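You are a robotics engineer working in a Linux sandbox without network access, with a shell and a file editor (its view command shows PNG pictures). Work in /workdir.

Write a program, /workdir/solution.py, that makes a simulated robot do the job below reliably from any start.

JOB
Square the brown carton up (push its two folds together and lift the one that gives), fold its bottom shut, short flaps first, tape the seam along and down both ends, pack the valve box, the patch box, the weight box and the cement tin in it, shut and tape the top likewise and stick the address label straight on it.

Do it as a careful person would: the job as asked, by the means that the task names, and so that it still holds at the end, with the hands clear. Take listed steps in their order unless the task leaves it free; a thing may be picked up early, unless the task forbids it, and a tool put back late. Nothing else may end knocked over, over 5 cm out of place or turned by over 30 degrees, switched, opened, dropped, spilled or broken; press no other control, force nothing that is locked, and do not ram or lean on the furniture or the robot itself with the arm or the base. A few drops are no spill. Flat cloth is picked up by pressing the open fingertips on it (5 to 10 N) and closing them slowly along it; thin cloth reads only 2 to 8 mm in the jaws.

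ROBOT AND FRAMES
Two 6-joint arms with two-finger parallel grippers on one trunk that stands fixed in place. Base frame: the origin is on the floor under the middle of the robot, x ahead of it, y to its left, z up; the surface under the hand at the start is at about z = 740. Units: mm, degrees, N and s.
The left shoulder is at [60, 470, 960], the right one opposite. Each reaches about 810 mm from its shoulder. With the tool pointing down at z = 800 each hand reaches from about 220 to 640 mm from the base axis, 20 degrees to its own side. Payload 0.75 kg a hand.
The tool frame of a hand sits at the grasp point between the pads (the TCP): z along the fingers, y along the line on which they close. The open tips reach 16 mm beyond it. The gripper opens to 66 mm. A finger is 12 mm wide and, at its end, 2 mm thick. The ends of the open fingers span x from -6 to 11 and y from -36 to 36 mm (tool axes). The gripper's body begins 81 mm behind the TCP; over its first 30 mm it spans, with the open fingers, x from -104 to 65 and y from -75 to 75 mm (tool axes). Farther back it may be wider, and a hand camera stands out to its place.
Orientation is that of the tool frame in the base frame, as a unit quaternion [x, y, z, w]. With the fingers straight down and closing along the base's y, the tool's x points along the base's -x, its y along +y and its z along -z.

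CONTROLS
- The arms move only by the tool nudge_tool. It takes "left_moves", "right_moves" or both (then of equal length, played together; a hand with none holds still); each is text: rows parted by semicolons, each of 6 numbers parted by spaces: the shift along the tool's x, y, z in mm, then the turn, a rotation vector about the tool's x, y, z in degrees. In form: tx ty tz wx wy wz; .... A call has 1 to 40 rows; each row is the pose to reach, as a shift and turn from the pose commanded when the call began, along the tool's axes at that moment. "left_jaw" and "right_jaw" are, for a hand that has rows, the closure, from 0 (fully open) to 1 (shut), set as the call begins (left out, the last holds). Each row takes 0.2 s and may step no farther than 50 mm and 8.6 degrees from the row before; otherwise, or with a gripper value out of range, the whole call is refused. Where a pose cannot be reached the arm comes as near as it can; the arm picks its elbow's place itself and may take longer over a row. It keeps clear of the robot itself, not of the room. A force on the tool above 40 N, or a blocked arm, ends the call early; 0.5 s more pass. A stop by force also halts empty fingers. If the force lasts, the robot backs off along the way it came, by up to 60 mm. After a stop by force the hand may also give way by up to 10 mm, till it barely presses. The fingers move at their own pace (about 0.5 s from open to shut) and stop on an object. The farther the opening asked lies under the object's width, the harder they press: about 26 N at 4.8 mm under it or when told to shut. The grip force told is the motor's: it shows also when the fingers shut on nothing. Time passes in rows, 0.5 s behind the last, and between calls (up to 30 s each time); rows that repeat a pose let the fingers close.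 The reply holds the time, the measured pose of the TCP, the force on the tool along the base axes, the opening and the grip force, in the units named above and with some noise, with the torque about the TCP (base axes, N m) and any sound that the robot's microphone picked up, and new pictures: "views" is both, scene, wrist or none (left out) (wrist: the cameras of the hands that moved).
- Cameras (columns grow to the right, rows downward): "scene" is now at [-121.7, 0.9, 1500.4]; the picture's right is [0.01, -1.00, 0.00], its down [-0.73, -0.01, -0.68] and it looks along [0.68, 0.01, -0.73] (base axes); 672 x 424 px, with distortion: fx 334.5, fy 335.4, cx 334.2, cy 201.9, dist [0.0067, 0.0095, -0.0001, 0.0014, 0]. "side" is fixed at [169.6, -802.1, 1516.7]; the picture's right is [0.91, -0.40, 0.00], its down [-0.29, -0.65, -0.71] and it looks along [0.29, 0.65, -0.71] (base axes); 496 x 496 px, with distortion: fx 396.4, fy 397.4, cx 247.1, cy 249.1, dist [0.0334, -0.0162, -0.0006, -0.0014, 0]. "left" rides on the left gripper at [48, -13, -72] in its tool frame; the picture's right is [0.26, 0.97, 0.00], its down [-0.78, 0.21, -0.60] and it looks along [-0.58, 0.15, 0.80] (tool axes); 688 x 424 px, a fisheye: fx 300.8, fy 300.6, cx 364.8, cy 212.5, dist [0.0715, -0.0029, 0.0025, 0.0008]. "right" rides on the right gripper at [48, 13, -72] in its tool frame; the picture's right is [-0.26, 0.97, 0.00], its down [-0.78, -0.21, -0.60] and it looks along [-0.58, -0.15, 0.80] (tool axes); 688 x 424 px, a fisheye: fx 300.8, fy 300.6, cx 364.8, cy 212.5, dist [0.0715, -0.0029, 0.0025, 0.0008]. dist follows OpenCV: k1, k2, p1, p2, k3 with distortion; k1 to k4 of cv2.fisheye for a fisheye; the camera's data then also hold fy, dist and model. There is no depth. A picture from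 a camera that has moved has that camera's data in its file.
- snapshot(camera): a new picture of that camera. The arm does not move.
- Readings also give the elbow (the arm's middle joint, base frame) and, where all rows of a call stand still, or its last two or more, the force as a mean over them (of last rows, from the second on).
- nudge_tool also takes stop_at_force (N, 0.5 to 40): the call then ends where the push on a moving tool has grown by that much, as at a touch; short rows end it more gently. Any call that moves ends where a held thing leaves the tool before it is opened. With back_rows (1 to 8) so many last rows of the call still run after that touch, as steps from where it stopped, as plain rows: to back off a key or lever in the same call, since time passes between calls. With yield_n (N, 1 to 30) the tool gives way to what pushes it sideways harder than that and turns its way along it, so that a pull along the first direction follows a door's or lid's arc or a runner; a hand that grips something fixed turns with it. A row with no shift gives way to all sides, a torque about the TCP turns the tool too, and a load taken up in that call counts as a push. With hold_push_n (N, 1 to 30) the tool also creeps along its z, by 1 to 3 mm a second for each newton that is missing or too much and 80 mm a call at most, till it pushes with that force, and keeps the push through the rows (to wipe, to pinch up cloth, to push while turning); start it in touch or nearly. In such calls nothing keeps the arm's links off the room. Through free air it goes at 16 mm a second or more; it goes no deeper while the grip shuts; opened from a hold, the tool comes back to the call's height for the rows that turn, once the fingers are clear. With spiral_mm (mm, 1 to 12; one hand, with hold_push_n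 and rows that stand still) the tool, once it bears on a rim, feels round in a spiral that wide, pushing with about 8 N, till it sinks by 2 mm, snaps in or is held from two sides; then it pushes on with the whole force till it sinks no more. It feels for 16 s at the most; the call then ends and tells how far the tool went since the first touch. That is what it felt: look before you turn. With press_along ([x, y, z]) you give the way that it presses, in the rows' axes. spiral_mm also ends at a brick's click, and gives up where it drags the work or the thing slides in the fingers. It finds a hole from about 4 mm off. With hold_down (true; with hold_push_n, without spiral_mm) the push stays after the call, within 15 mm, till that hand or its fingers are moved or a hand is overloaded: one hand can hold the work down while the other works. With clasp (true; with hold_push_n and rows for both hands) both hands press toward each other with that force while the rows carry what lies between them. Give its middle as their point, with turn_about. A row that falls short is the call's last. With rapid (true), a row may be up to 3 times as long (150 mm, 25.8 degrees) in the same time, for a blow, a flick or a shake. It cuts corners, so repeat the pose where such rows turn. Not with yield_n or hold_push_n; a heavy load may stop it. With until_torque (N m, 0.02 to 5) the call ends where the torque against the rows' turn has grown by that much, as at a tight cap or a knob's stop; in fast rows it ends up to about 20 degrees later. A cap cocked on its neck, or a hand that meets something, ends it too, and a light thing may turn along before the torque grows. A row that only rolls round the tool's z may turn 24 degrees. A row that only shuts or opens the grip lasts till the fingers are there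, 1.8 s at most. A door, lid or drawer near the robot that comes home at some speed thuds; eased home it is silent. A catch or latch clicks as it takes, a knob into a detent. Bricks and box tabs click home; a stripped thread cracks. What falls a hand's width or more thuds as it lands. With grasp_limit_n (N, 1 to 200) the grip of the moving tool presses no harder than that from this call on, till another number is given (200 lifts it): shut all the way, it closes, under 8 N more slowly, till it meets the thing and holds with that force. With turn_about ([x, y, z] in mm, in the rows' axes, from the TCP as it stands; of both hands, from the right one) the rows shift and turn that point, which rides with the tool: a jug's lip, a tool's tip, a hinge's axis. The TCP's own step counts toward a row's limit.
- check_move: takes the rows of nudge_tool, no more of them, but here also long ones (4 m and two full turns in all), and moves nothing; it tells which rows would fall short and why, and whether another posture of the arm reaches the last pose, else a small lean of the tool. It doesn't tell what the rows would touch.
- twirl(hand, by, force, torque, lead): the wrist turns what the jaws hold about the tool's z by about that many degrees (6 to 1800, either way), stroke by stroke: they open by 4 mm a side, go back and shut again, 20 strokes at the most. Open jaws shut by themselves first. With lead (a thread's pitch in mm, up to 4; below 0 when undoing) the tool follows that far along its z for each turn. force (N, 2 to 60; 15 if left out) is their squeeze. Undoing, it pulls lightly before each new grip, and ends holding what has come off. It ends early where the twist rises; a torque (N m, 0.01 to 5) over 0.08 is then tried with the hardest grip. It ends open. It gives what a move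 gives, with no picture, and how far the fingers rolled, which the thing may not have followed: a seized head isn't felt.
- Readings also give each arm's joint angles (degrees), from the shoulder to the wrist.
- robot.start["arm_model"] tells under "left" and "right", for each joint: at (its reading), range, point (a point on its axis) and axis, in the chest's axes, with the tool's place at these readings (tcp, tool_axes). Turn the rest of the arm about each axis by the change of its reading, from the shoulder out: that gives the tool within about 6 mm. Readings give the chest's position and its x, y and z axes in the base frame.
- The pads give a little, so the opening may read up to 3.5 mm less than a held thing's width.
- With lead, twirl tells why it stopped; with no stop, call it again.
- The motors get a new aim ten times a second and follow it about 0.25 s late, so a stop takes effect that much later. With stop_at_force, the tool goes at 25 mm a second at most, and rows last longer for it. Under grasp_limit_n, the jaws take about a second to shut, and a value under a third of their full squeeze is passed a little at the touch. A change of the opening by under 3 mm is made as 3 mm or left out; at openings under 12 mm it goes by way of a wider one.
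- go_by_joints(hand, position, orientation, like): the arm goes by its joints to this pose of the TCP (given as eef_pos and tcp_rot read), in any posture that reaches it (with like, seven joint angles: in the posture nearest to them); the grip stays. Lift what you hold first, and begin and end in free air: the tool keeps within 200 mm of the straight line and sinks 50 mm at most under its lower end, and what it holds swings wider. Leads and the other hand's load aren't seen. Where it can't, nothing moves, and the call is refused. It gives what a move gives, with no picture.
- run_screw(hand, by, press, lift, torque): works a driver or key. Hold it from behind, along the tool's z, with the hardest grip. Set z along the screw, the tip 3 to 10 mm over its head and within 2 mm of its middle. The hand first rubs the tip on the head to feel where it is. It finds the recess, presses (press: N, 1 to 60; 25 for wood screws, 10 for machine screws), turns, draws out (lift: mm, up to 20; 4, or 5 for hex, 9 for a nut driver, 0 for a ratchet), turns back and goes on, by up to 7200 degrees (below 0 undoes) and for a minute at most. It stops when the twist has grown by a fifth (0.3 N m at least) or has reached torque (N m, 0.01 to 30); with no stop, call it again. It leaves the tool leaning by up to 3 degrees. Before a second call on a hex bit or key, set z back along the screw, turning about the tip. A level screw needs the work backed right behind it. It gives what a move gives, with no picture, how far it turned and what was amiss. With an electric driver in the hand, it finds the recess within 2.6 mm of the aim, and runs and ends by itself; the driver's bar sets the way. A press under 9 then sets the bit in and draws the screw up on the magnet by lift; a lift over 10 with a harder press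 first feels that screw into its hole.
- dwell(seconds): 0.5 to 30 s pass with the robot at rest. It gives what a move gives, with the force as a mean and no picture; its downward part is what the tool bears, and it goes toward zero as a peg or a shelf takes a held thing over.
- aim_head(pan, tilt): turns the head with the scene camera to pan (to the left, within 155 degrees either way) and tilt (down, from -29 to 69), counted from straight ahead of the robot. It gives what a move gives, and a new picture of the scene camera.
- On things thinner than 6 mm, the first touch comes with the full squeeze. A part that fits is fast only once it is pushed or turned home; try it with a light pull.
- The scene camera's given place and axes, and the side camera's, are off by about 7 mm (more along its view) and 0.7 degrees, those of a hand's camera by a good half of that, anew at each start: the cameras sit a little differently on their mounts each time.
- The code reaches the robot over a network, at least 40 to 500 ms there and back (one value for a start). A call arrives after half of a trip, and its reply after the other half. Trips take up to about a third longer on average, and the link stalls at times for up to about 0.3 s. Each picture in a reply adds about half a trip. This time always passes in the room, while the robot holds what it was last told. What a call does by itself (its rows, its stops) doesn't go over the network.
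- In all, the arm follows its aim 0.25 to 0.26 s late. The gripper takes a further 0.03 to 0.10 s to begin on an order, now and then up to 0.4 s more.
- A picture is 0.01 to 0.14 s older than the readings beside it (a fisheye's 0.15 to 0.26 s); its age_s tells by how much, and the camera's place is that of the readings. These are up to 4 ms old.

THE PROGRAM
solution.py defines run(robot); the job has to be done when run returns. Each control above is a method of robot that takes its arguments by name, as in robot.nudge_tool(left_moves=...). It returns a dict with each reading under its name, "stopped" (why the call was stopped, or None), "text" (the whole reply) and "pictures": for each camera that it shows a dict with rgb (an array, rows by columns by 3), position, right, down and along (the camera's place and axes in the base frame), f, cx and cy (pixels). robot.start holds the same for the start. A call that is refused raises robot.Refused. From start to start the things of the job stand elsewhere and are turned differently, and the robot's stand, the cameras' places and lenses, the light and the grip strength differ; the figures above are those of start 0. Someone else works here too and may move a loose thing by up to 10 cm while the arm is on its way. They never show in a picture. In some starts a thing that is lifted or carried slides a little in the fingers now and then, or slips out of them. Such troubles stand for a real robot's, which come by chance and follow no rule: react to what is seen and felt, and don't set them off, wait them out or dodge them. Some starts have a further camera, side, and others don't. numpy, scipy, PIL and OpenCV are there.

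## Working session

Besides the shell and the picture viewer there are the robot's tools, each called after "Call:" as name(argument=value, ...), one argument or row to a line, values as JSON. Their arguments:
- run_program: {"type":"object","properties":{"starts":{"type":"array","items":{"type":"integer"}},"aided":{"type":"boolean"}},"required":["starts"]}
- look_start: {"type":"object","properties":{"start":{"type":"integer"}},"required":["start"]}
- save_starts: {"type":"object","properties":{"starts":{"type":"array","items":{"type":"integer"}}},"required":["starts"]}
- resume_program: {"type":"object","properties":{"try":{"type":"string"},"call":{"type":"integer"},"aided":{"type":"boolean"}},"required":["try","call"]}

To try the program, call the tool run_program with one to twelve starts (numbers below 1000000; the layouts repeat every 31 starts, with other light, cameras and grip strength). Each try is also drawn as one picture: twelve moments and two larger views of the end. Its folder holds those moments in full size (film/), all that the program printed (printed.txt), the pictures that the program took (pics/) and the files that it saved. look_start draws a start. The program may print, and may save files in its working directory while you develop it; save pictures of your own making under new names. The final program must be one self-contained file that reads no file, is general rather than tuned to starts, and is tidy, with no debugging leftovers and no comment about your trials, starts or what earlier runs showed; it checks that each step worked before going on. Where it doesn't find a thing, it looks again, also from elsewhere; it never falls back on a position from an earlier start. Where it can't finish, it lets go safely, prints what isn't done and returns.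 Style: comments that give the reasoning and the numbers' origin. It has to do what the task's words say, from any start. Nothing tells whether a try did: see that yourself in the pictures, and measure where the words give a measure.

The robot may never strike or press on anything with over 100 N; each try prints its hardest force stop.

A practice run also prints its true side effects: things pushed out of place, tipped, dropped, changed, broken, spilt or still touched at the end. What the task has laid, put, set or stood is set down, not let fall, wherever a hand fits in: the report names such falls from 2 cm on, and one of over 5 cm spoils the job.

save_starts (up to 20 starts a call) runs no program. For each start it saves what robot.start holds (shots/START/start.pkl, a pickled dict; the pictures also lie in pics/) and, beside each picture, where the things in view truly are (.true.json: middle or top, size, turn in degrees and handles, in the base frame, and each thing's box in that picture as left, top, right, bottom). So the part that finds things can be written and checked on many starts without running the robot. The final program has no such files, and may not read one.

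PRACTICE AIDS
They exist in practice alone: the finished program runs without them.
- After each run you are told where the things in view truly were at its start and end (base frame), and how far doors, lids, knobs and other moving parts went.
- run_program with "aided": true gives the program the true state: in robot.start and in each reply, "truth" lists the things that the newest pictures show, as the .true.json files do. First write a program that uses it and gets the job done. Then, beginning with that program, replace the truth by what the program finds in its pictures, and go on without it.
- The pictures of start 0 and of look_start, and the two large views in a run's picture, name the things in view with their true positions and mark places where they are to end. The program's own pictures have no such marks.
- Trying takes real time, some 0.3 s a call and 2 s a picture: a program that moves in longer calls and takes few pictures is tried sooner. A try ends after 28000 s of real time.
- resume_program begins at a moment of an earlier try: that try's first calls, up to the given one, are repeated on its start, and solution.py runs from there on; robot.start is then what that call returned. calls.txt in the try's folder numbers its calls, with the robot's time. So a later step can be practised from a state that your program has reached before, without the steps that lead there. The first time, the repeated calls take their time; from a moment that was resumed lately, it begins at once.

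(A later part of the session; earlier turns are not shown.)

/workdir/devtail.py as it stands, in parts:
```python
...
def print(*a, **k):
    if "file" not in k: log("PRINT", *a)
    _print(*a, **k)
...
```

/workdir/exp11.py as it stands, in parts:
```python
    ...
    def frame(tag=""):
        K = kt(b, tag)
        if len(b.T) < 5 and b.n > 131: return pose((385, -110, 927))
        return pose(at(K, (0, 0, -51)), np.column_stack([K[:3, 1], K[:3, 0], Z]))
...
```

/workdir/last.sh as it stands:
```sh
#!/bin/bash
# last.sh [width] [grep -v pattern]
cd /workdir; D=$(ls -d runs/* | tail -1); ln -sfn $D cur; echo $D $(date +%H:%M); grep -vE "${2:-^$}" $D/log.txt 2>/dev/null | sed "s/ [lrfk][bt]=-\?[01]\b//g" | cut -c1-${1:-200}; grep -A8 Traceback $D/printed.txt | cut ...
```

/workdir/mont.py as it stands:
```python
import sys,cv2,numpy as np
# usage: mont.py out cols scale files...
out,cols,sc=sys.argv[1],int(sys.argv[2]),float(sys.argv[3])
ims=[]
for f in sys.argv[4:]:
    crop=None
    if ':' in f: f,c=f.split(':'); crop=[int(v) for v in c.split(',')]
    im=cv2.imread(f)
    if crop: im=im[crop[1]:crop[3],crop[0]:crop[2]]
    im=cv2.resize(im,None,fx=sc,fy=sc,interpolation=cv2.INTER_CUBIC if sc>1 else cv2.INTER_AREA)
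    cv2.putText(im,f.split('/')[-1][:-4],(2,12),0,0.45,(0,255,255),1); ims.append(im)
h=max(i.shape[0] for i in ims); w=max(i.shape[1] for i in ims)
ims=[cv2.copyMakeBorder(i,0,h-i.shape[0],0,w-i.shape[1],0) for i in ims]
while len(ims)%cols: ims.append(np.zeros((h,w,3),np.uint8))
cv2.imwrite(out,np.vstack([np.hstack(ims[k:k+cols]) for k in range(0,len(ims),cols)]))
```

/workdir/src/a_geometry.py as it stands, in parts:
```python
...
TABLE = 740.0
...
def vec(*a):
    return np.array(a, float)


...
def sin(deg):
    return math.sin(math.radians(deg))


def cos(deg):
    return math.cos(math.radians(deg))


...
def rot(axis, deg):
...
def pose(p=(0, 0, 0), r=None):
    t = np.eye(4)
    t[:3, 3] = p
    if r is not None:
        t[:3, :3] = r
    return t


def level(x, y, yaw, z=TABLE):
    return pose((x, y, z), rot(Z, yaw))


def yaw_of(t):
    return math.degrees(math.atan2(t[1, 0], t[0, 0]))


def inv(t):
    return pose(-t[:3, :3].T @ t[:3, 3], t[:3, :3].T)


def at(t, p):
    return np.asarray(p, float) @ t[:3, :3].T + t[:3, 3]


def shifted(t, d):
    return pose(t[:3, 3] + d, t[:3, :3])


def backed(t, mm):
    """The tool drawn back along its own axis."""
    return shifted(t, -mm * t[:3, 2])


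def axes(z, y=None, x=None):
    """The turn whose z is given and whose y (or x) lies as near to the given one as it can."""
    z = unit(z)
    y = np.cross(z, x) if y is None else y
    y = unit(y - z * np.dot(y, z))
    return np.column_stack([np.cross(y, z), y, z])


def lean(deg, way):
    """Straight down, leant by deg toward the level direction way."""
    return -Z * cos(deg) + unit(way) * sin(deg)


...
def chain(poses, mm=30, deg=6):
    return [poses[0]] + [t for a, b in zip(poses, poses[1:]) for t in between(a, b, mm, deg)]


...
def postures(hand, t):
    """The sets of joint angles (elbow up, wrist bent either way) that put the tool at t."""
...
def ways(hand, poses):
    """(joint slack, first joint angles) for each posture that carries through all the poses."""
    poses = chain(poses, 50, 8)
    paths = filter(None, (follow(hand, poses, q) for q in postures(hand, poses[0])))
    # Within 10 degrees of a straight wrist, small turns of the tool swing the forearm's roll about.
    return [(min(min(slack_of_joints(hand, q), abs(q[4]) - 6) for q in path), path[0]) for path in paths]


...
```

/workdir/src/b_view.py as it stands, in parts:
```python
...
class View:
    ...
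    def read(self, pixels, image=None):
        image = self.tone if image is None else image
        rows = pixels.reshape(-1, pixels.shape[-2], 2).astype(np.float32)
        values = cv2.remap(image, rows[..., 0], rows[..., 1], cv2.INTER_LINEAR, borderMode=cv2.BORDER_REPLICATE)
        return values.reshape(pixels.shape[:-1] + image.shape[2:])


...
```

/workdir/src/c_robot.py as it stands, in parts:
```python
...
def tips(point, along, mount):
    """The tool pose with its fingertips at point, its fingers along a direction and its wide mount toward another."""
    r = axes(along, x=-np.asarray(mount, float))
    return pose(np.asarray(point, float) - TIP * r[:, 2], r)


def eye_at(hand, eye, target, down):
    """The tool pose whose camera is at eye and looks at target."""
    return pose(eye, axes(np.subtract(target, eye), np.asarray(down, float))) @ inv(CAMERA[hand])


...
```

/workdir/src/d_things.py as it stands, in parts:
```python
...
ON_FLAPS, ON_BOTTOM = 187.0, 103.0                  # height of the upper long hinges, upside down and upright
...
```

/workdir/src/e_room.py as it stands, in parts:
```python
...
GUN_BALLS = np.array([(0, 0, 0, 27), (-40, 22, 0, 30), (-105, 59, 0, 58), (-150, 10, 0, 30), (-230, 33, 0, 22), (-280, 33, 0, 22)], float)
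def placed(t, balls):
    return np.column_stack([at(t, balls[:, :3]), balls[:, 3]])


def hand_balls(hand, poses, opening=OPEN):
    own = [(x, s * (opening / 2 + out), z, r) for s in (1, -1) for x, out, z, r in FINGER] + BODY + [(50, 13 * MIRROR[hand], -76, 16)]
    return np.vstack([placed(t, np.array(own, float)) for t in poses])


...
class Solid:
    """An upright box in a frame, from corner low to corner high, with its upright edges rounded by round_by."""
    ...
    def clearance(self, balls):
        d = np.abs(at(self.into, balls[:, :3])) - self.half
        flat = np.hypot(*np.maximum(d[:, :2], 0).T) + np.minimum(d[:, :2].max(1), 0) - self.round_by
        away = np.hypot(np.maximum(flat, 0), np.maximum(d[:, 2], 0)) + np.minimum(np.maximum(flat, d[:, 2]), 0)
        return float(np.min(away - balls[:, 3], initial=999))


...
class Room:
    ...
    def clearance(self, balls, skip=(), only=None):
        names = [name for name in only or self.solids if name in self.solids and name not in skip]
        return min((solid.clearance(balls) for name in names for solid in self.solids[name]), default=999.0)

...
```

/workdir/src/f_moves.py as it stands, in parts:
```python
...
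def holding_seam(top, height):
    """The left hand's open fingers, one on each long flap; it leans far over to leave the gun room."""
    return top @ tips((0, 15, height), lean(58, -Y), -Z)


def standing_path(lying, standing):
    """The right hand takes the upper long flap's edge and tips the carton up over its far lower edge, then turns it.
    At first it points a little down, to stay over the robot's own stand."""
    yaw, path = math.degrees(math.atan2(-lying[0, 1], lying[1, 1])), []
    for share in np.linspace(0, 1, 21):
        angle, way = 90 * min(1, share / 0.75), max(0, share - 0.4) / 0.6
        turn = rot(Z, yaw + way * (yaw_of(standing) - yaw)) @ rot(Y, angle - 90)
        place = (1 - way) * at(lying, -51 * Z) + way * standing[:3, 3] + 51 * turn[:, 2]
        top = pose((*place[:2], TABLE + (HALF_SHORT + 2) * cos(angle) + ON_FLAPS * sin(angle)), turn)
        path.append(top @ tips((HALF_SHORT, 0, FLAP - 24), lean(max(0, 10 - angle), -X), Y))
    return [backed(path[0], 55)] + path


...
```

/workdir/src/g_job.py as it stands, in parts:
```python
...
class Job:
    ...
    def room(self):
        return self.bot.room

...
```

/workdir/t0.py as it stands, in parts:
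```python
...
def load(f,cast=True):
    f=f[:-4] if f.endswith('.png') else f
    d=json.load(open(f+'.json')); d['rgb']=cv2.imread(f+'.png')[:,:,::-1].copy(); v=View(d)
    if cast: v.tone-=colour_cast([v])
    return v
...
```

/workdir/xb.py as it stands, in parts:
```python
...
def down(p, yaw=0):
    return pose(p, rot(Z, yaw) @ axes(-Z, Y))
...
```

Call:
resume_program(
  try="075_start0",
  call=116,
  aided=true,
)

```text
start 0: the program ran to its end; ended at 350 s after 52 calls; force stops 0; side effects: depot carton back bottom is still touched; depot carton front bottom is still touched; picture: runs/076_start0/film.png
truly, at the start (base frame, mm): brown carton middle [440.0, -215.0, 742.0], turned -90.0 degrees; valve box middle [290.0, -31.0, 761.0], turned -102.0 degrees; brown carton inside top [395.0, -215.0, 828.0], turned -90.0 degrees; patch box middle [338.0, 147.0, 756.0], turned -21.0 degrees; weight box middle [435.0, 77.0, 757.0], turned 72.0 degrees; cement tin middle [445.0, 0.0, 766.0], turned -90.0 degrees; address label middle [555.0, 30.0, 815.0], turned -90.0 degrees; brown carton back wall middle [440.0, -385.0, 752.0], turned to 178.0 degrees (shut 90.0, open 0.0); brown carton back top flap middle [534.0, -385.0, 752.0], turned to 0.0 degrees (shut 90.0, open 0.0); brown carton right wall middle [440.0, -420.0, 745.0], turned to 2.0 degrees (shut 90.0, open 0.0); brown carton right top flap middle [530.0, -420.0, 745.0], turned to -0.0 degrees (shut 90.0, open 0.0); brown carton back bottom flap middle [346.0, -385.0, 752.0], turned to 0.0 degrees (shut 90.0, open 0.0); brown carton front top flap middle [534.0, -215.0, 742.0], turned to 0.0 degrees (shut 90.0, open 0.0); brown carton right bottom flap middle [350.0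, -420.0, 745.0], turned to -0.0 degrees (shut 90.0, open 0.0); brown carton left wall middle [440.0, -180.0, 749.0], turned to 2.0 degrees (shut 90.0, open 0.0); brown carton left top flap middle [530.0, -180.0, 749.0], turned to 0.0 degrees (shut 90.0, open 0.0)
truly, at the end (base frame, mm): brown carton middle [305.0, -234.0, 876.0], turned -54.0 degrees; valve box middle [287.0, 257.0, 761.0], turned -89.0 degrees; brown carton inside top [376.0, -183.0, 921.0], turned -54.0 degrees; patch box middle [338.0, 147.0, 756.0], turned -21.0 degrees; weight box middle [435.0, 77.0, 757.0], turned 72.0 degrees; cement tin middle [513.0, 143.0, 766.0], turned -91.0 degrees; address label middle [555.0, 30.0, 815.0], turned -90.0 degrees; brown carton front bottom flap middle [340.0, -208.0, 927.0], turned to 90.3 degrees (shut 90.0, open 0.0); brown carton back bottom flap middle [414.0, -161.0, 927.0], turned to 90.3 degrees (shut 90.0, open 0.0); brown carton left bottom flap middle [330.0, -121.0, 923.0], turned to 90.0 degrees (shut 90.0, open 0.0); brown carton right bottom flap middle [424.0, -248.0, 923.0], turned to 90.0 degrees (shut 90.0, open 0.0); brown carton back wall middle [449.0, -135.0, 876.0], turned to 91.5 degrees (shut 90.0, open 0.0); brown carton left wall middle [306.0, -86.0, 876.0], turned to 88.5 degrees (shut 90.0, open 0.0); brown carton right wall middle [449.0, -283.0, 876.0], turned to 88.5 degrees (shut 90.0, open 0.0); brown carton front top flap middle [306.0, -233.0, 783.0], turned to 1.6 degrees (shut 90.0, open 0.0); brown carton left top flap middle [306.0, -86.0, 787.0], turned to 0.8 degrees (shut 90.0, open 0.0)
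truly, parts that move: brown carton back wall turns from 90 (shut) to 0 (open) degrees: 178 at the start, 86.4 to 178 on the way, 91.5 at the end; brown carton back top flap turns from 90 (shut) to 0 (open) degrees: 0 at the start, 0 to 2.1 on the way, 0.7 at the end; brown carton right wall turns from 90 (shut) to 0 (open) degrees: 2 at the start, 2 to 93.6 on the way, 88.5 at the end; brown carton right top flap turns from 90 (shut) to 0 (open) degrees: -0 at the start, -0.1 to -0 on the way, -0.1 at the end; brown carton back bottom flap turns from 90 (shut) to 0 (open) degrees: 0 at the start, -0.1 to 90.3 on the way, 90.3 at the end; brown carton front top flap turns from 90 (shut) to 0 (open) degrees: 0 at the start, -0.6 to 1.6 on the way, 1.6 at the end; brown carton right bottom flap turns from 90 (shut) to 0 (open) degrees: -0 at the start, -0 to 122.4 on the way, 90 at the end; brown carton left wall turns from 90 (shut) to 0 (open) degrees: 2 at the start, 2 to 93.6 on the way, 88.5 at the end
```

```bash
cd /workdir && ./last.sh 210
```

```text
runs/076_start0 03:23
#122 short K [ 373.8 -188.2  876.2] yaw 34.0 l_z 0.00 h_z -1.00 th 89 lb=111 rb=120
#122  l at [ 336.4 -130.1  918.3] err [ 2.5 -0.8  9.2] [-0.9 -1.1 -0. ] F [  6.8 -18.7   1.7] w 65.8
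#122  r at [ 419.8 -254.1  911. ] err [-2.1  2.7  1.9] [0.3 0.1 0.2] F [1.7 2.7 6.7] w 65.5
#127 standing [ 379.1 -193.4   34.1   -1.7   56.5   63.9   -0.2    1.1] 0.54 K [ 374.  -188.8  876.1] yaw 33.9 l_z -0.00 h_z -1.00 th 89 lb=64 rb=73
#127 === done 5 fold_short cpu 0 t None
#137 wedged K [ 373.5 -187.   876.2] yaw 34.2 l_z 0.00 h_z -1.00 th 89 lb=96 rb=101
#137  r at [ 378.7 -191.7  909. ] err [-2.2  0.5 -0.8] [-0.3  0.2  0. ] F [2.4 1.4 6.1] w 50.8
#139 pinch l at [387.1 -51.2 990.4] err [-0.1 -1.  -2.6] [ 0.5  0.  -0.1] F [-5.9 10.   4.6] w 2.5
#141 55 K [ 373.4 -187.8  877.1] yaw 34.1 l_z 0.00 h_z -1.00 th 89 lb=98 rb=102 kb=51
#141  l at [345.7 -79.8 967.7] err [3.3 0.7 2.8] [-1.2  0.7  0.7] F [-2.1 13.3  6.1] w 2.8
#141  r at [ 377.8 -192.9  906.7] err [-3.1 -0.7 -3. ] [-0.6  0.3  0.4] F [-0.1 -0.7  4. ] w 51.5
#145 80 K [ 374.9 -188.8  879.9] yaw 34.6 l_z -0.02 h_z -1.00 th 89 lb=88 rb=89 kb=75
#145  l at [336.3 -86.  943.2] err [3.  0.7 4.7] [-1.4  0.7  0.5] F [-2.   8.8  7.4] w 2.8
#148 near K [ 380.  -184.8  877.2] yaw 35.7 l_z -0.01 h_z -1.00 th 88 lb=89 rb=89 fb=74 kb=77
#148  l at [340.4 -84.5 940.4] err [7.  2.2 1.9] [-1.3  0.8  1.1] F [1.5 5.  4.7] w 2.5
#148  r at [ 345.9 -146.5  960.1] err [-0.5 -0.1  9. ] [ 0.7 -0.4 -0.1] F [-0.9 -1.1 17.6] w 66.0
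#151 over K [ 376.4 -187.5  877.3] yaw 35.2 l_z -0.01 h_z -1.00 th 89 lb=88 rb=89 fb=42 kb=77
#151  r at [ 366.  -260.  1002.3] err [-0.3 -0.3  0.8] [-0.1 -0.1  0.3] F [-9.7 -5.  -4.6] w 66.0
#155 hand over K [ 377.5 -184.   876.2] yaw 35.8 l_z 0.00 h_z -1.00 th 89 lb=88 rb=89 fb=66 kb=71
#155  l at [339.2 -82.3 952.3] err [ 2.   1.7 -1.6] [ 0.4 -0.1 -0. ] F [ 4.3 -8.8 -9.1] w 22.0
#155  r at [ 404.3 -233.2  966.6] err [1.3 1.7 4.5] [ 0.4 -0.8  0.1] F [-2.2 -3.3  5.4] w 66.0
#158 shut K [ 378.9 -183.   876.2] yaw 35.7 l_z -0.00 h_z -1.00 th 89 lb=90 rb=90 fb=90 kb=88
#158  r at [ 408.6 -230.2  946.6] err [ 2.7  2.7 13.8] [ 1.2 -1.6  0.4] F [ 8.   3.  25.2] w 65.5
#165 held K [ 378.5 -183.6  876.2] yaw 36.1 l_z -0.00 h_z -1.00 th 88 lb=90 rb=90 fb=90 kb=90
#165  l at [ 367.  -172.6  938.4] err [ 3.9 -2.8 32.9] [-2.7 -1.7 -0.6] F [ 1.  -6.1 14.1] w 65.5
#165  r at [ 408.  -229.9  946.7] err [ 2.1  3.  13.9] [ 1.5 -1.7  0.4] F [ 4.2 -1.1 23. ] w 65.8
#167 alone K [ 377.1 -184.6  876.2] yaw 35.9 l_z 0.00 h_z -1.00 th 88 lb=90 rb=90 fb=90 kb=90
#167  l at [ 366.9 -172.8  938.7] err [ 3.9 -3.1 33.2] [-2.7 -1.8 -0.7] F [ 0.4 -5.1 15.8] w 65.5
#168 === done 6 fold_long cpu 0 t None
```

```bash
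cd /workdir && python3 mont.py v/a.png 3 1.0 cur/s122_scene.png:200,60,600,330 cur/s148_scene.png:200,60,600,330 cur/s165_scene.png:200,60,600,330 cur/s167_scene.png:200,60,600,330 cur/s168_left.png:144,100,544,370 cur/s137_scene.png:200,60,600,330
```

```text
(no output)
```

View /workdir/v/a.png

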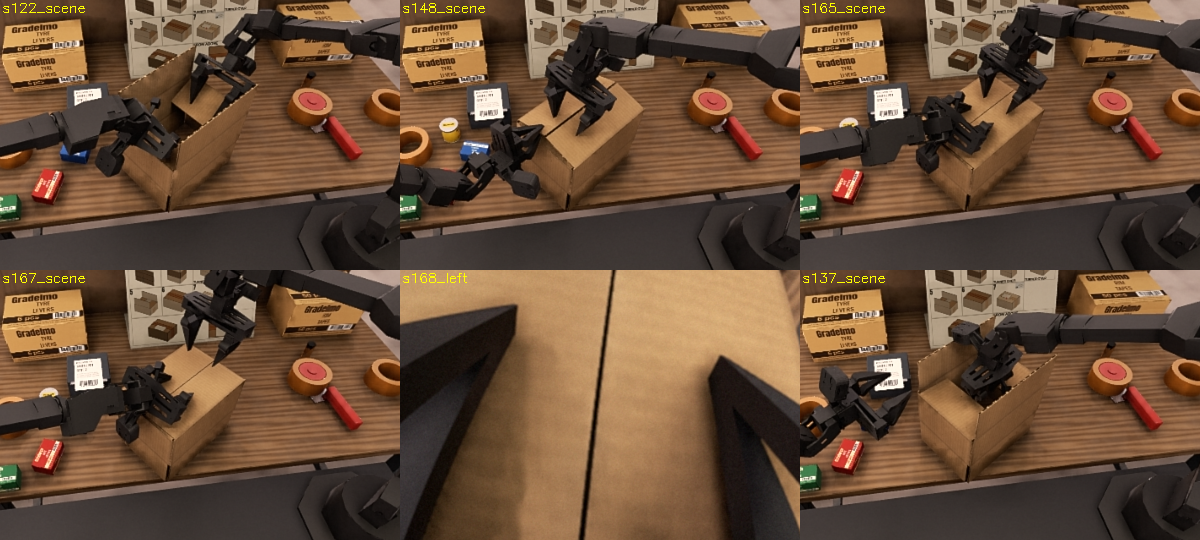

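```bash
cd /workdir && ls runs/065_start8/pics | tail -8; ls runs/064_start8/pics | grep png | tail -12; cut -c1-190 runs/064_start8/log.txt | grep -E "roller|heard" | head -40; cut -c1-190 runs/063_start8/log.txt | grep -E "roller|heard" | head -30
```

```text
309_scene.json
309_scene.png
313_left.json
313_left.png
313_scene.json
313_scene.png
314_left.json
314_left.png
283_scene.png
287_scene.png
289_scene.png
291_scene.png
293_scene.png
295_scene.png
297_scene.png
299_scene.png
301_scene.png
303_scene.png
305_scene.png
306_side.png
  #229 ['heard: rip']
  #230 ['heard: rip']
  #231 ['heard: rip']
#232 top roller [-4.3 53.7  3.3] 23.4 true [-14.   35.9  14. ] K [ 424.8 -190.3  876.2] off [-2.7  0.   0. ]
  #233 ['heard: snap, rip']
#234 top roller [-2.2 89.2  0.5] 23.4 true [-11.   69.6  14.9] K [ 424.8 -190.3  876.2] off [-1.6  0.   0. ]
  #235 ['heard: rip']
#236 end roller [ -3.5 126.   -2.8] 23.4 true [-12.2 112.2  14.1] K [ 424.8 -190.3  876.2] off [0.1 0.  0. ]
#238 off roller [ -4.8 142.1   5.3] 22.1 true [-13.2 147.2   0.3] K [ 424.8 -190.3  876.2] off [2.5 0.  0. ]
#240 down roller [ -2.  135.1   4.7] 22.1 true [-11.3 141.   -2.4] K [ 424.8 -190.3  876.2] off [3.5 0.  0. ]
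  #241 ['heard: rip']
#242 press roller [  1.9 116.3  -2.5] 24.1 true [-24.2 138.8 -28.6] K [ 424.8 -190.3  876.2] off [2.5 0.  0. ]
#244 press roller [  0.4 114.4 -24.1] 24.4 true [-28.2 139.2 -52. ] K [ 424.8 -190.3  876.2] off [2.3 0.  0. ]
#246 off roller [ -3.1 132.3 -27.7] 23.8 true [-31.2 160.3 -43.1] K [ 424.8 -190.3  876.2] off [2.3 0.  0. ]
#248 tilt roller [ -1.7 133.6 -29.8] 22.8 true [ -2.7 152.  -37.4] K [ 424.8 -190.3  876.2] off [2.3 0.  0. ]
#250 away roller [ -3.3 184.9 -27.8] 22.8 true [ -1.5 202.8 -34.5] K [ 424.8 -190.3  876.2] off [2.3 0.  0. ]
#220 top roller [  1.1 -61.2  14.6] 21.8 true [ -7.6 -62.6  12.9] K [ 424.9 -190.   876.1] off [-5.9  0.   0. ]
#222 left up roller [  1.3 -59.9  15.4] 21.8 true [ -7.5 -62.4  12.9] K [ 424.9 -190.2  876.1] off [-5.9  0.   0. ]
#227 side roller [  0.4 -58.8  15.5] 21.8 true [ -8.9 -61.1  12.8] K [ 424.8 -190.3  876.2] off [-5.9  0.   0. ]
  #228 ['heard: rip']
  #229 ['heard: rip']
  #230 ['heard: rip']
#231 top roller [-2.9 52.2  4.7] 23.4 true [-14.3  32.9  13.9] K [ 424.8 -190.3  876.2] off [-2.3  0.   0. ]
  #233 ['heard: snap']
#234 end roller [ -1.3 116.6  -0.1] 23.4 true [-12.2  99.7  13.7] K [ 424.8 -190.3  876.2] off [-1.  0.  0.]
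#236 off roller [ -4.  159.5  -5. ] 22.8 true [-15.7 169.8 -16.5] K [ 424.8 -190.3  876.2] off [2.2 0.  0. ]
#238 down roller [ -2.6 152.4 -34.2] 22.8 true [-12.7 161.6 -47.8] K [ 424.8 -190.3  876.2] off [4.4 0.  0. ]
#240 press roller [  1.5 128.7 -38.2] 22.8 true [ -9.6 137.5 -52.2] K [ 424.8 -190.3  876.2] off [3.2 0.  0. ]
#242 press roller [ -0.1 120.8 -39.5] 23.4 true [-12.3 136.2 -59.1] K [ 424.8 -190.3  876.2] off [3.2 0.  0. ]
#244 press roller [ -0.1 114.1 -40.3] 24.4 true [-27.9 139.3 -65.9] K [ 424.8 -190.3  876.2] off [3.3 0.  0. ]
#247 off roller [ -0.7 142.9 -57.1] 23.4 true [-25.8 164.8 -73. ] K [ 424.8 -190.3  876.2] off [3.3 0.  0. ]
#249 tilt roller [ -1.7 143.9 -60.7] 23.1 true [-24.7 166.2 -69.1] K [ 424.8 -190.3  876.2] off [3.3 0.  0. ]
#251 away roller [ -3.1 192.9 -47.8] 22.4 true [-13.8 209.5 -55.7] K [ 424.8 -190.3  876.2] off [3.3 0.  0. ]
```

```bash
cd /workdir && python3 mont.py v/a.png 2 1.0 runs/065_start8/pics/313_left.png runs/065_start8/pics/314_left.png runs/065_start8/pics/313_scene.png runs/064_start8/pics/293_scene.png
```

```text
(no output)
```

View /workdir/v/a.png

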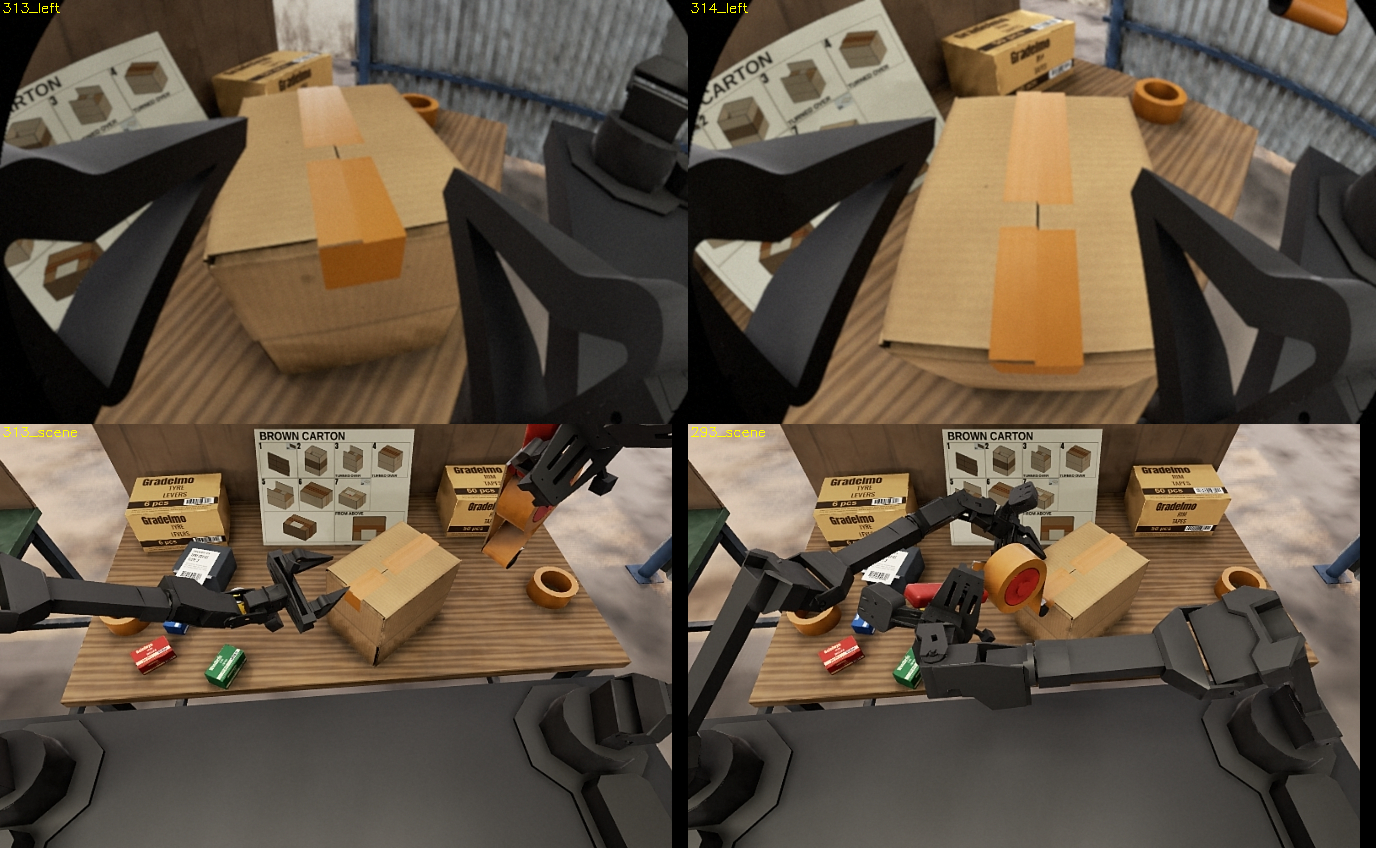

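```bash
cd /workdir && ls runs/04[5-9]*/pics/*right.png runs/05*/pics/*right.png runs/06[0-5]*/pics/*right.png 2>/dev/null | tail -20
```

```text
runs/047_start8/pics/230_right.png
runs/048_start8/pics/236_right.png
runs/049_start8/pics/246_right.png
runs/055_start8/pics/313_right.png
runs/055_start8/pics/314_right.png
runs/056_start8/pics/316_right.png
runs/056_start8/pics/324_right.png
runs/059_start8/pics/289_right.png
```

```bash
cd /workdir && python3 mont.py v/a.png 2 1.0 runs/047_start8/pics/230_right.png runs/048_start8/pics/236_right.png runs/049_start8/pics/246_right.png runs/059_start8/pics/289_right.png
```

```text
(no output)
```

View /workdir/v/a.png

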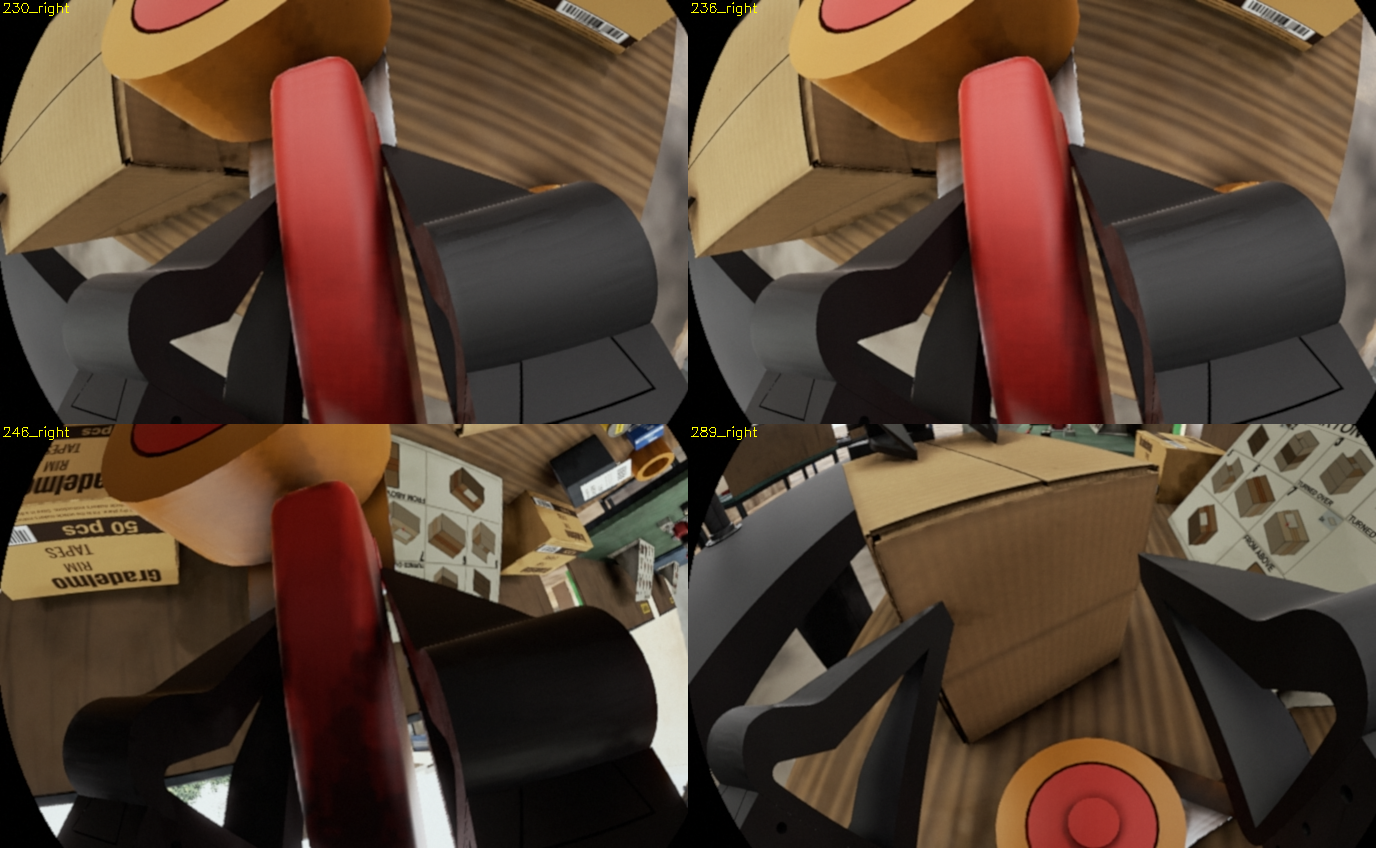

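```bash
cd /workdir && grep -n "side\|lean" exp25.py exp24.py | cut -c1-220; python3 - <<'E'
p='/workdir/src/f_moves.py'; s=open(p).read()
s=s.replace('''def standing_path''','''def holding_aside(top, height):
    """The left hand's shut fingers on the far long flap, near its hinge and clear of the gun's way."""
    return top @ tips((66, 68, height), lean(60, vec(-1, -1.2, 0)), Z)


def on_handle(slant=35, twist=0, along=-192, height=-5):
    """The right hand on the gun's handle, in the gun's frame. A pinch can't keep the gun from tipping; so the hand
    slants toward the nose, and the handle's tail comes to rest against the palm."""
    return pose((along, 33, height), rot(Z, twist) @ axes(lean(slant, X), -Y))


def rolling(top, along, height, pitch, across=0.0):
    """The gun's frame with its roller over the seam. At pitch 0 its nose points to the carton's -y, at 90 down."""
    return top @ pose((across, along, height), axes(-X, x=-Y * cos(pitch) - Z * sin(pitch)))


def standing_path''')
open(p,'w').write(s)
E
cat > t10.py <<'E'
exec(open('mock.py').read().split("if __name__")[0])
H=on_handle(47,0,-196,-10)
PATH=[(-170,-20,135),(-175,-45,145),(-110,-45,145),(-110,15,140),(-140,38,115),(-112,35,90),(-112,5,90),(-40,5,90),(122,5,90),(138,15,60),(134,10,22),(108,10,22),(108,-35,22),(135,-30,40),(160,-10,58),(160,110,70)]
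for front in (235,310):
  for h in (ON_FLAPS,ON_BOTTOM):
    W=level(max(375,front+105),-190,35,TABLE+h)
    ps=[rolling(W,*p)@H for p in PATH]
    print(front,h,[(round(s),q.round()) for s,q in ways(R,ps)])
    for p,t in zip(PATH,ps): 
        if h==ON_BOTTOM: print('   ',p,[q.round() for q in postures(R,t)])
    for m in (Z,-Z):
        t=W@tips((66,68,0),lean(60,vec(-1,-1.2,0)),m); print(' L',m,[q.round() for q in postures(L,t)])
    print(' Lc',[q.round() for q in postures(L,holding_seam(W,0))])
for n in range(31):
    J=pickle.load(open(f'/tmp/job{n}.pkl','rb')); print(n,J.gun[:2,3].round(),round(yaw_of(J.gun)),int(J.room.front),end=' | ')
E
python3 t10.py
```

```text
exp25.py:3:    W = top_frame(kt(b)); H = pose((-197, 30, -13.3), axes(lean(48, X), -Y))
exp25.py:16:    side = lambda z: W @ tipat((62, 60, z), lean(48, vec(-1, -1, 0)), vec(1, 1, 0))
exp25.py:18:    b.goto({L: side(50)}); b.move({L: side(15)}); b.move({L: side(-35)}, mm=8); b.rep("side", [L]); rep("side")
exp25.py:31:    b.call("snapshot", camera="side")
exp24.py:3:    W = top_frame(kt(b)); H = pose((-197, 30, -13.3), axes(lean(48, X), -Y))
exp24.py:16:    side = lambda z: W @ tipat((62, 60, z), lean(48, vec(-1, -1, 0)), vec(1, 1, 0))
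exp24.py:19:    enter(b, L, [side(50), side(-35)]); b.move({L: side(15)}); b.move({L: side(-35)}, mm=8); b.rep("side", [L])
exp24.py:30:    b.move({R: P(200, 50, 58)}, mm=10, deg=3); rep("away"); b.call("snapshot", camera="side")
235 187.0 [(20, array([-18.,  28.,  76.,  60.,  83., -46.]))]
 L [0. 0. 1.] [array([ 48.,  40.,  73.,  70.,  42., -92.]), array([  48.,   40.,   73., -110.,  -42.,   88.])]
 L [-0. -0. -1.] [array([48., 40., 73., 70., 42., 88.]), array([  48.,   40.,   73., -110.,  -42.,  -92.])]
 Lc [array([  68.,   44.,   64.,  -37.,   18., -137.]), array([ 68.,  44.,  64., 143., -18.,  43.])]
235 103.0 [(16, array([-18.,  34.,  83.,  62.,  77., -58.]))]
    (-170, -20, 135) [array([-18.,  34.,  83.,  62.,  77., -58.]), array([ -18.,   34.,   83., -118.,  -77.,  122.])]
    (-175, -45, 145) [array([-20.,  47.,  74.,  65.,  83., -57.]), array([ -20.,   47.,   74., -115.,  -83.,  123.])]
    (-110, -45, 145) [array([-16.,  38.,  91.,  69.,  76., -63.]), array([ -16.,   38.,   91., -111.,  -76.,  117.])]
    (-110, 15, 140) [array([-15.,  27.,  92.,  65.,  76., -56.]), array([ -15.,   27.,   92., -115.,  -76.,  124.])]
    (-140, 38, 115) [array([ -7.,   9.,  95.,  50.,  64., -51.]), array([  -7.,    9.,   95., -130.,  -64.,  129.])]
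    (-112, 35, 90) [array([ 17.,  -9., 108.,  19.,  41., -28.]), array([  17.,   -9.,  108., -161.,  -41.,  152.])]
    (-112, 5, 90) [array([ 17.,  -8., 112.,  21.,  36., -31.]), array([  17.,   -8.,  112., -159.,  -36.,  149.])]
    (-40, 5, 90) [array([ 30., -11., 115.,   6.,  33.,  -9.]), array([  30.,  -11.,  115., -174.,  -33.,  171.])]
    (122, 5, 90) [array([ 60.,  -5., 109., -28.,  39.,  41.]), array([  60.,   -5.,  109.,  152.,  -39., -139.])]
    (138, 15, 60) [array([ 83.,  17.,  84., -52.,  73.,  50.]), array([  83.,   17.,   84.,  128.,  -73., -130.])]
    (134, 10, 22) [array([ 94.,  54.,  50., -71.,  99.,  33.]), array([  94.,   54.,   50.,  109.,  -99., -147.])]
    (108, 10, 22) [array([ 93.,  49.,  61., -71.,  96.,  38.]), array([  93.,   49.,   61.,  109.,  -96., -142.])]
    (108, -35, 22) [array([ 93.,  53.,  62., -70.,  94.,  43.]), array([  93.,   53.,   62.,  110.,  -94., -137.])]
    (135, -30, 40) [array([ 90.,  38.,  71., -62.,  85.,  49.]), array([  90.,   38.,   71.,  118.,  -85., -131.])]
    (160, -10, 58) [array([ 86.,  23.,  80., -54.,  74.,  53.]), array([  86.,   23.,   80.,  126.,  -74., -127.])]
    (160, 110, 70) [array([ 80.,  12.,  70., -42.,  78.,  39.]), array([  80.,   12.,   70.,  138.,  -78., -141.])]
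 L [0. 0. 1.] [array([  48.,   48.,   75.,   82.,   40., -107.]), array([ 48.,  48.,  75., -98., -40.,  73.])]
 L [-0. -0. -1.] [array([48., 48., 75., 82., 40., 73.]), array([  48.,   48.,   75.,  -98.,  -40., -107.])]
 Lc [array([  68.,   52.,   66.,  -68.,   12., -106.]), array([ 68.,  52.,  66., 112., -12.,  74.])]
310 187.0 [(20, array([-17.,  36.,  62.,  59.,  85., -40.]))]
 L [0. 0. 1.] [array([ 45.,  46.,  62.,  65.,  47., -87.]), array([  45.,   46.,   62., -115.,  -47.,   93.])]
 L [-0. -0. -1.] [array([45., 46., 62., 65., 47., 93.]), array([  45.,   46.,   62., -115.,  -47.,  -87.])]
 Lc [array([  64.,   48.,   56.,  -24.,   19., -152.]), array([ 64.,  48.,  56., 156., -19.,  28.])]
310 103.0 [(16, array([-17.,  41.,  69.,  61.,  78., -52.]))]
    (-170, -20, 135) [array([-17.,  41.,  69.,  61.,  78., -52.]), array([ -17.,   41.,   69., -119.,  -78.,  128.])]
    (-175, -45, 145) [array([-19.,  54.,  59.,  65.,  85., -49.]), array([ -19.,   54.,   59., -115.,  -85.,  131.])]
    (-110, -45, 145) [array([-15.,  44.,  79.,  68.,  77., -57.]), array([ -15.,   44.,   79., -112.,  -77.,  123.])]
    (-110, 15, 140) [array([-13.,  34.,  80.,  65.,  77., -51.]), array([ -13.,   34.,   80., -115.,  -77.,  129.])]
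    (-140, 38, 115) [array([ -7.,  16.,  85.,  49.,  65., -48.]), array([  -7.,   16.,   85., -131.,  -65.,  132.])]
    (-112, 35, 90) [array([ 15.,  -2., 100.,  20.,  43., -30.]), array([  15.,   -2.,  100., -160.,  -43.,  150.])]
    (-112, 5, 90) [array([ 15.,  -1., 105.,  23.,  37., -33.]), array([  15.,   -1.,  105., -157.,  -37.,  147.])]
    (-40, 5, 90) [array([ 27.,  -4., 108.,  10.,  34., -15.]), array([  27.,   -4.,  108., -170.,  -34.,  165.])]
    (122, 5, 90) [array([ 54.,  -1., 105., -22.,  37.,  32.]), array([  54.,   -1.,  105.,  158.,  -37., -148.])]
    (138, 15, 60) [array([ 78.,  19.,  82., -52.,  69.,  46.]), array([  78.,   19.,   82.,  128.,  -69., -134.])]
    (134, 10, 22) [array([ 90.,  54.,  51., -72.,  95.,  33.]), array([  90.,   54.,   51.,  108.,  -95., -147.])]
    (108, 10, 22) [array([ 88.,  48.,  62., -72.,  92.,  37.]), array([  88.,   48.,   62.,  108.,  -92., -143.])]
    (108, -35, 22) [array([ 88.,  53.,  63., -72.,  90.,  42.]), array([  88.,   53.,   63.,  108.,  -90., -138.])]
    (135, -30, 40) [array([ 86.,  39.,  71., -63.,  81.,  47.]), array([  86.,   39.,   71.,  117.,  -81., -133.])]
    (160, -10, 58) [array([ 81.,  24.,  79., -54.,  71.,  49.]), array([  81.,   24.,   79.,  126.,  -71., -131.])]
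    (160, 110, 70) [array([ 75.,  13.,  67., -41.,  76.,  34.]), array([  75.,   13.,   67.,  139.,  -76., -146.])]
 L [0. 0. 1.] [array([  45.,   53.,   64.,   75.,   44., -100.]), array([  45.,   53.,   64., -105.,  -44.,   80.])]
 L [-0. -0. -1.] [array([45., 53., 64., 75., 44., 80.]), array([  45.,   53.,   64., -105.,  -44., -100.])]
 Lc [array([  64.,   55.,   59.,  -45.,   11., -131.]), array([ 64.,  55.,  59., 135., -11.,  49.])]
0 [ 603. -662.] 5 250 | 1 [ 610. -614.] 9 250 | 2 [ 579. -571.] 8 260 | 3 [ 619. -574.] 1 255 | 4 [ 598. -624.] 19 255 | 5 [ 614. -550.] 6 260 | 6 [ 586. -596.] -4 255 | 7 [ 668. -544.] 1 260 | 8 [ 563. -342.] 0 265 | 9 [ 608. -611.] 16 260 | 10 [ 659. -513.] 5 300 | 11 [ 599. -657.] 5 250 | 12 [ 598. -564.] 4 250 | 13 [ 666. -604.] 17 310 | 14 [ 658. -588.] 31 265 | 15 [ 610. -609.] 5 250 | 16 [ 653. -604.] 5 305 | 17 [ 555. -659.] 5 230 | 18 [ 636. -524.] 28 235 | 19 [ 613. -542.] 15 250 | 20 [ 639. -641.] -14 250 | 21 [ 693. -590.] 1 300 | 22 [ 600. -727.] -12 255 | 23 [ 613. -668.] 4 260 | 24 [ 602. -604.] -6 245 | 25 [ 611. -571.] -13 250 | 26 [ 655. -542.] 21 250 | 27 [ 648. -631.] 17 250 | 28 [ 603. -656.] 5 250 | 29 [ 657. -564.] 0 310 | 30 [ 625. -498.] 19 255 | 
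```

```bash
cd /workdir && sed -i 's/return top @ tips((0, 15, height), lean(58, -Y), -Z)/return top @ tips((0, 20, height), lean(50, -Y), -Z)/' src/f_moves.py && cat > t11.py <<'E'
exec(open('mock.py').read().split("if __name__")[0])
H=on_handle(47,0,-196,-10); G0=on_handle()
for n in range(31):
    J=pickle.load(open(f'/tmp/job{n}.pkl','rb')); g=J.gun
    if n==8: g=level(493,-432,31,769)@pose((141.5,-50.5,0))
    out=[]
    for h in (ON_FLAPS,ON_BOTTOM):
        W=level(max(375,J.room.front+105),-190,35,TABLE+h)
        look=eye_at(R,at(g,(-165,45,230)),at(g,(-165,45,0)),-g[:3,0])
        path=[look,backed(g@G0,60),g@G0,shifted(g@G0,170*Z),rolling(W,-230,60,110)@H,rolling(W,-175,-45,145)@H]
        w=[(round(s),int(np.sign(q[4]))) for s,q in ways(R,path)]
        J.room.solids['carton']=[Solid(W,(-90,-125,-h),(90,125,2))]
        fine=chain(path[3:],20,5)
        out+=[w,round(J.room.clearance(np.vstack([placed(t@inv(H),GUN_BALLS) for t in fine]),skip=('gun',))),round(J.room.clearance(hand_balls(R,chain(path,20,5)),skip=('gun',)))]
    print(n,out,[round(s) for s,q in ways(L,[holding_seam(W,50),holding_seam(W,-45)])])
E
python3 t11.py
```

```text
0 [[(14, -1)], 23, 11, [(15, -1)], 23, 11] [10, 10]
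1 [[(16, -1)], 23, 11, [(17, -1)], 23, 11] [10, 10]
2 [[(14, -1)], 23, 11, [(14, -1)], 23, 11] [10, 10]
3 [[], 23, 11, [], 23, 11] [10, 10]
4 [[(25, 1)], 23, 11, [(23, 1)], 23, 11] [10, 10]
5 [[(8, -1)], 23, 11, [(8, -1)], 23, 11] [10, 10]
6 [[], 23, 11, [], 23, 11] [10, 10]
7 [[], -25, 11, [], -25, 11] [10, 10]
8 [[(17, 1)], 3, 11, [(17, 1)], 3, 11] [10, 10]
9 [[(18, -1)], 23, 11, [(20, -1)], 23, 11] [10, 10]
10 [[], -18, -19, [], -18, -19] [11, 11]
11 [[(14, -1)], 23, 11, [(15, -1)], 23, 11] [10, 10]
12 [[(7, -1)], 23, 11, [(7, -1)], 23, 11] [10, 10]
13 [[(14, -1)], -33, -29, [(16, -1)], -33, -29] [9, 9]
14 [[(31, 1)], -14, 11, [(23, 1)], -14, 11] [10, 10]
15 [[(13, -1)], 23, 11, [(13, -1)], 23, 11] [10, 10]
16 [[(11, -1)], -12, -24, [(11, -1)], -12, -24] [10, 10]
17 [[(15, -1)], 23, 10, [(16, -1)], 23, 10] [10, 10]
18 [[(24, 1)], 7, 11, [(23, 1)], 7, 11] [10, 10]
19 [[(16, -1)], 21, 11, [(16, -1)], 21, 11] [10, 10]
20 [[], 5, 11, [], 5, 11] [10, 10]
21 [[(4, -1)], -50, -19, [(4, -1)], -50, -19] [11, 11]
22 [[(5, -1)], 23, 11, [(5, -1)], 23, 11] [10, 10]
23 [[(14, -1)], 23, 11, [(15, -1)], 23, 11] [10, 10]
24 [[], 23, 11, [], 23, 11] [10, 10]
25 [[], 23, 11, [], 23, 11] [10, 10]
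26 [[(19, 1)], -13, 11, [(19, 1)], -13, 11] [10, 10]
27 [[(17, -1)], -13, 11, [(21, -1)], -13, 11] [10, 10]
28 [[(14, -1)], 23, 11, [(15, -1)], 23, 11] [10, 10]
29 [[], -14, -29, [], -14, -29] [9, 9]
30 [[(15, 1)], 14, 11, [(15, 1)], 14, 11] [10, 10]
```

```bash
cd /workdir && cat > t11.py <<'E'
exec(open('mock.py').read().split("if __name__")[0])
H=on_handle(47,0,-196,-10)
for sl in (25,18):
  G0=on_handle(sl); res=[]
  for n in range(31):
    J=pickle.load(open(f'/tmp/job{n}.pkl','rb')); g=J.gun
    if n==8: g=level(493,-432,31,769)@pose((141.5,-50.5,0))
    out=[]
    for h in (ON_FLAPS,ON_BOTTOM):
        W=level(max(375,J.room.front+105),-190,35,TABLE+h)
        look=g@pose((60,10,150))@G0
        path=[look,backed(g@G0,60),g@G0,shifted(g@G0,190*Z),rolling(W,-230,60,110)@H,rolling(W,-175,-45,145)@H]
        w=max([(round(s),int(np.sign(q[4]))) for s,q in ways(R,path)],default=None)
        J.room.solids['carton']=[Solid(W,(-90,-125,-h),(90,125,2))]
        fine=chain(path[3:],20,5); gb=np.vstack([placed(t@inv(H),GUN_BALLS) for t in fine])
        out+=[w,round(J.room.clearance(gb[:-30],skip=('gun','back'))),round((gb[:,2]-gb[:,3]).min()-740)]
    res.append(str(out).replace(' ',''))
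  print(sl,' '.join(res))
E
python3 t11.py
```

```text
25 [(10,-1),44,96,(11,-1),44,12] [(11,-1),44,96,(11,-1),44,12] [(7,-1),44,96,(7,-1),44,12] [None,44,96,None,44,12] [(12,-1),44,96,(15,-1),44,12] [(3,-1),44,96,(3,-1),44,12] [None,44,96,None,44,12] [(-1,-1),44,96,(-1,-1),44,12] [(12,1),44,96,(12,1),44,12] [(13,-1),44,96,(14,-1),44,12] [(1,-1),44,96,(1,-1),44,12] [(10,-1),44,96,(10,-1),44,12] [None,44,96,None,44,12] [(9,-1),44,96,(13,-1),44,12] [(31,1),44,96,(23,1),44,12] [(7,-1),44,96,(7,-1),44,12] [(8,-1),44,96,(8,-1),44,12] [(11,-1),44,96,(11,-1),44,12] [(20,1),44,96,(20,1),44,12] [(9,-1),44,96,(9,-1),44,12] [(-3,1),44,96,(-3,1),44,12] [(3,-1),44,96,(3,-1),44,12] [(3,-1),44,96,(3,-1),44,12] [(10,-1),44,96,(10,-1),44,12] [None,44,96,None,44,12] [None,44,96,None,44,12] [(13,-1),44,96,(14,-1),44,12] [(11,-1),44,96,(14,-1),44,12] [(10,-1),44,96,(11,-1),44,12] [(0,-1),44,96,(0,-1),44,12] [(9,-1),44,96,(9,-1),44,12]
18 [(7,-1),44,96,(7,-1),44,12] [(7,-1),44,96,(7,-1),44,12] [(5,-1),44,96,(5,-1),44,12] [(0,-1),44,96,(0,-1),44,12] [(8,-1),44,96,(10,-1),44,12] [(2,-1),44,96,(2,-1),44,12] [(-1,-1),44,96,(-1,-1),44,12] [(-3,-1),44,96,(-3,-1),44,12] [(15,1),40,96,(15,1),44,12] [(9,-1),44,96,(9,-1),44,12] [(-2,-1),44,96,(-2,-1),44,12] [(6,-1),44,96,(7,-1),44,12] [(1,-1),44,96,(1,-1),44,12] [(4,-1),44,96,(8,-1),44,12] [(31,1),44,96,(23,1),44,12] [(5,-1),44,96,(5,-1),44,12] [(3,-1),44,96,(3,-1),44,12] [(7,-1),44,96,(7,-1),44,12] [(22,1),44,96,(22,1),44,12] [(6,-1),44,96,(6,-1),44,12] [(-4,1),44,96,(-4,1),44,12] [(-1,-1),44,96,(-1,-1),44,12] [(1,-1),44,96,(1,-1),44,12] [(6,-1),44,96,(7,-1),44,12] [(-3,-1),44,96,(-3,-1),44,12] [(6,1),44,96,(6,1),44,12] [(8,-1),44,96,(8,-1),44,12] [(6,-1),44,96,(9,-1),44,12] [(7,-1),44,96,(7,-1),44,12] [(-2,-1),44,96,(-2,-1),44,12] [(6,-1),44,96,(6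,-1),44,12]
```

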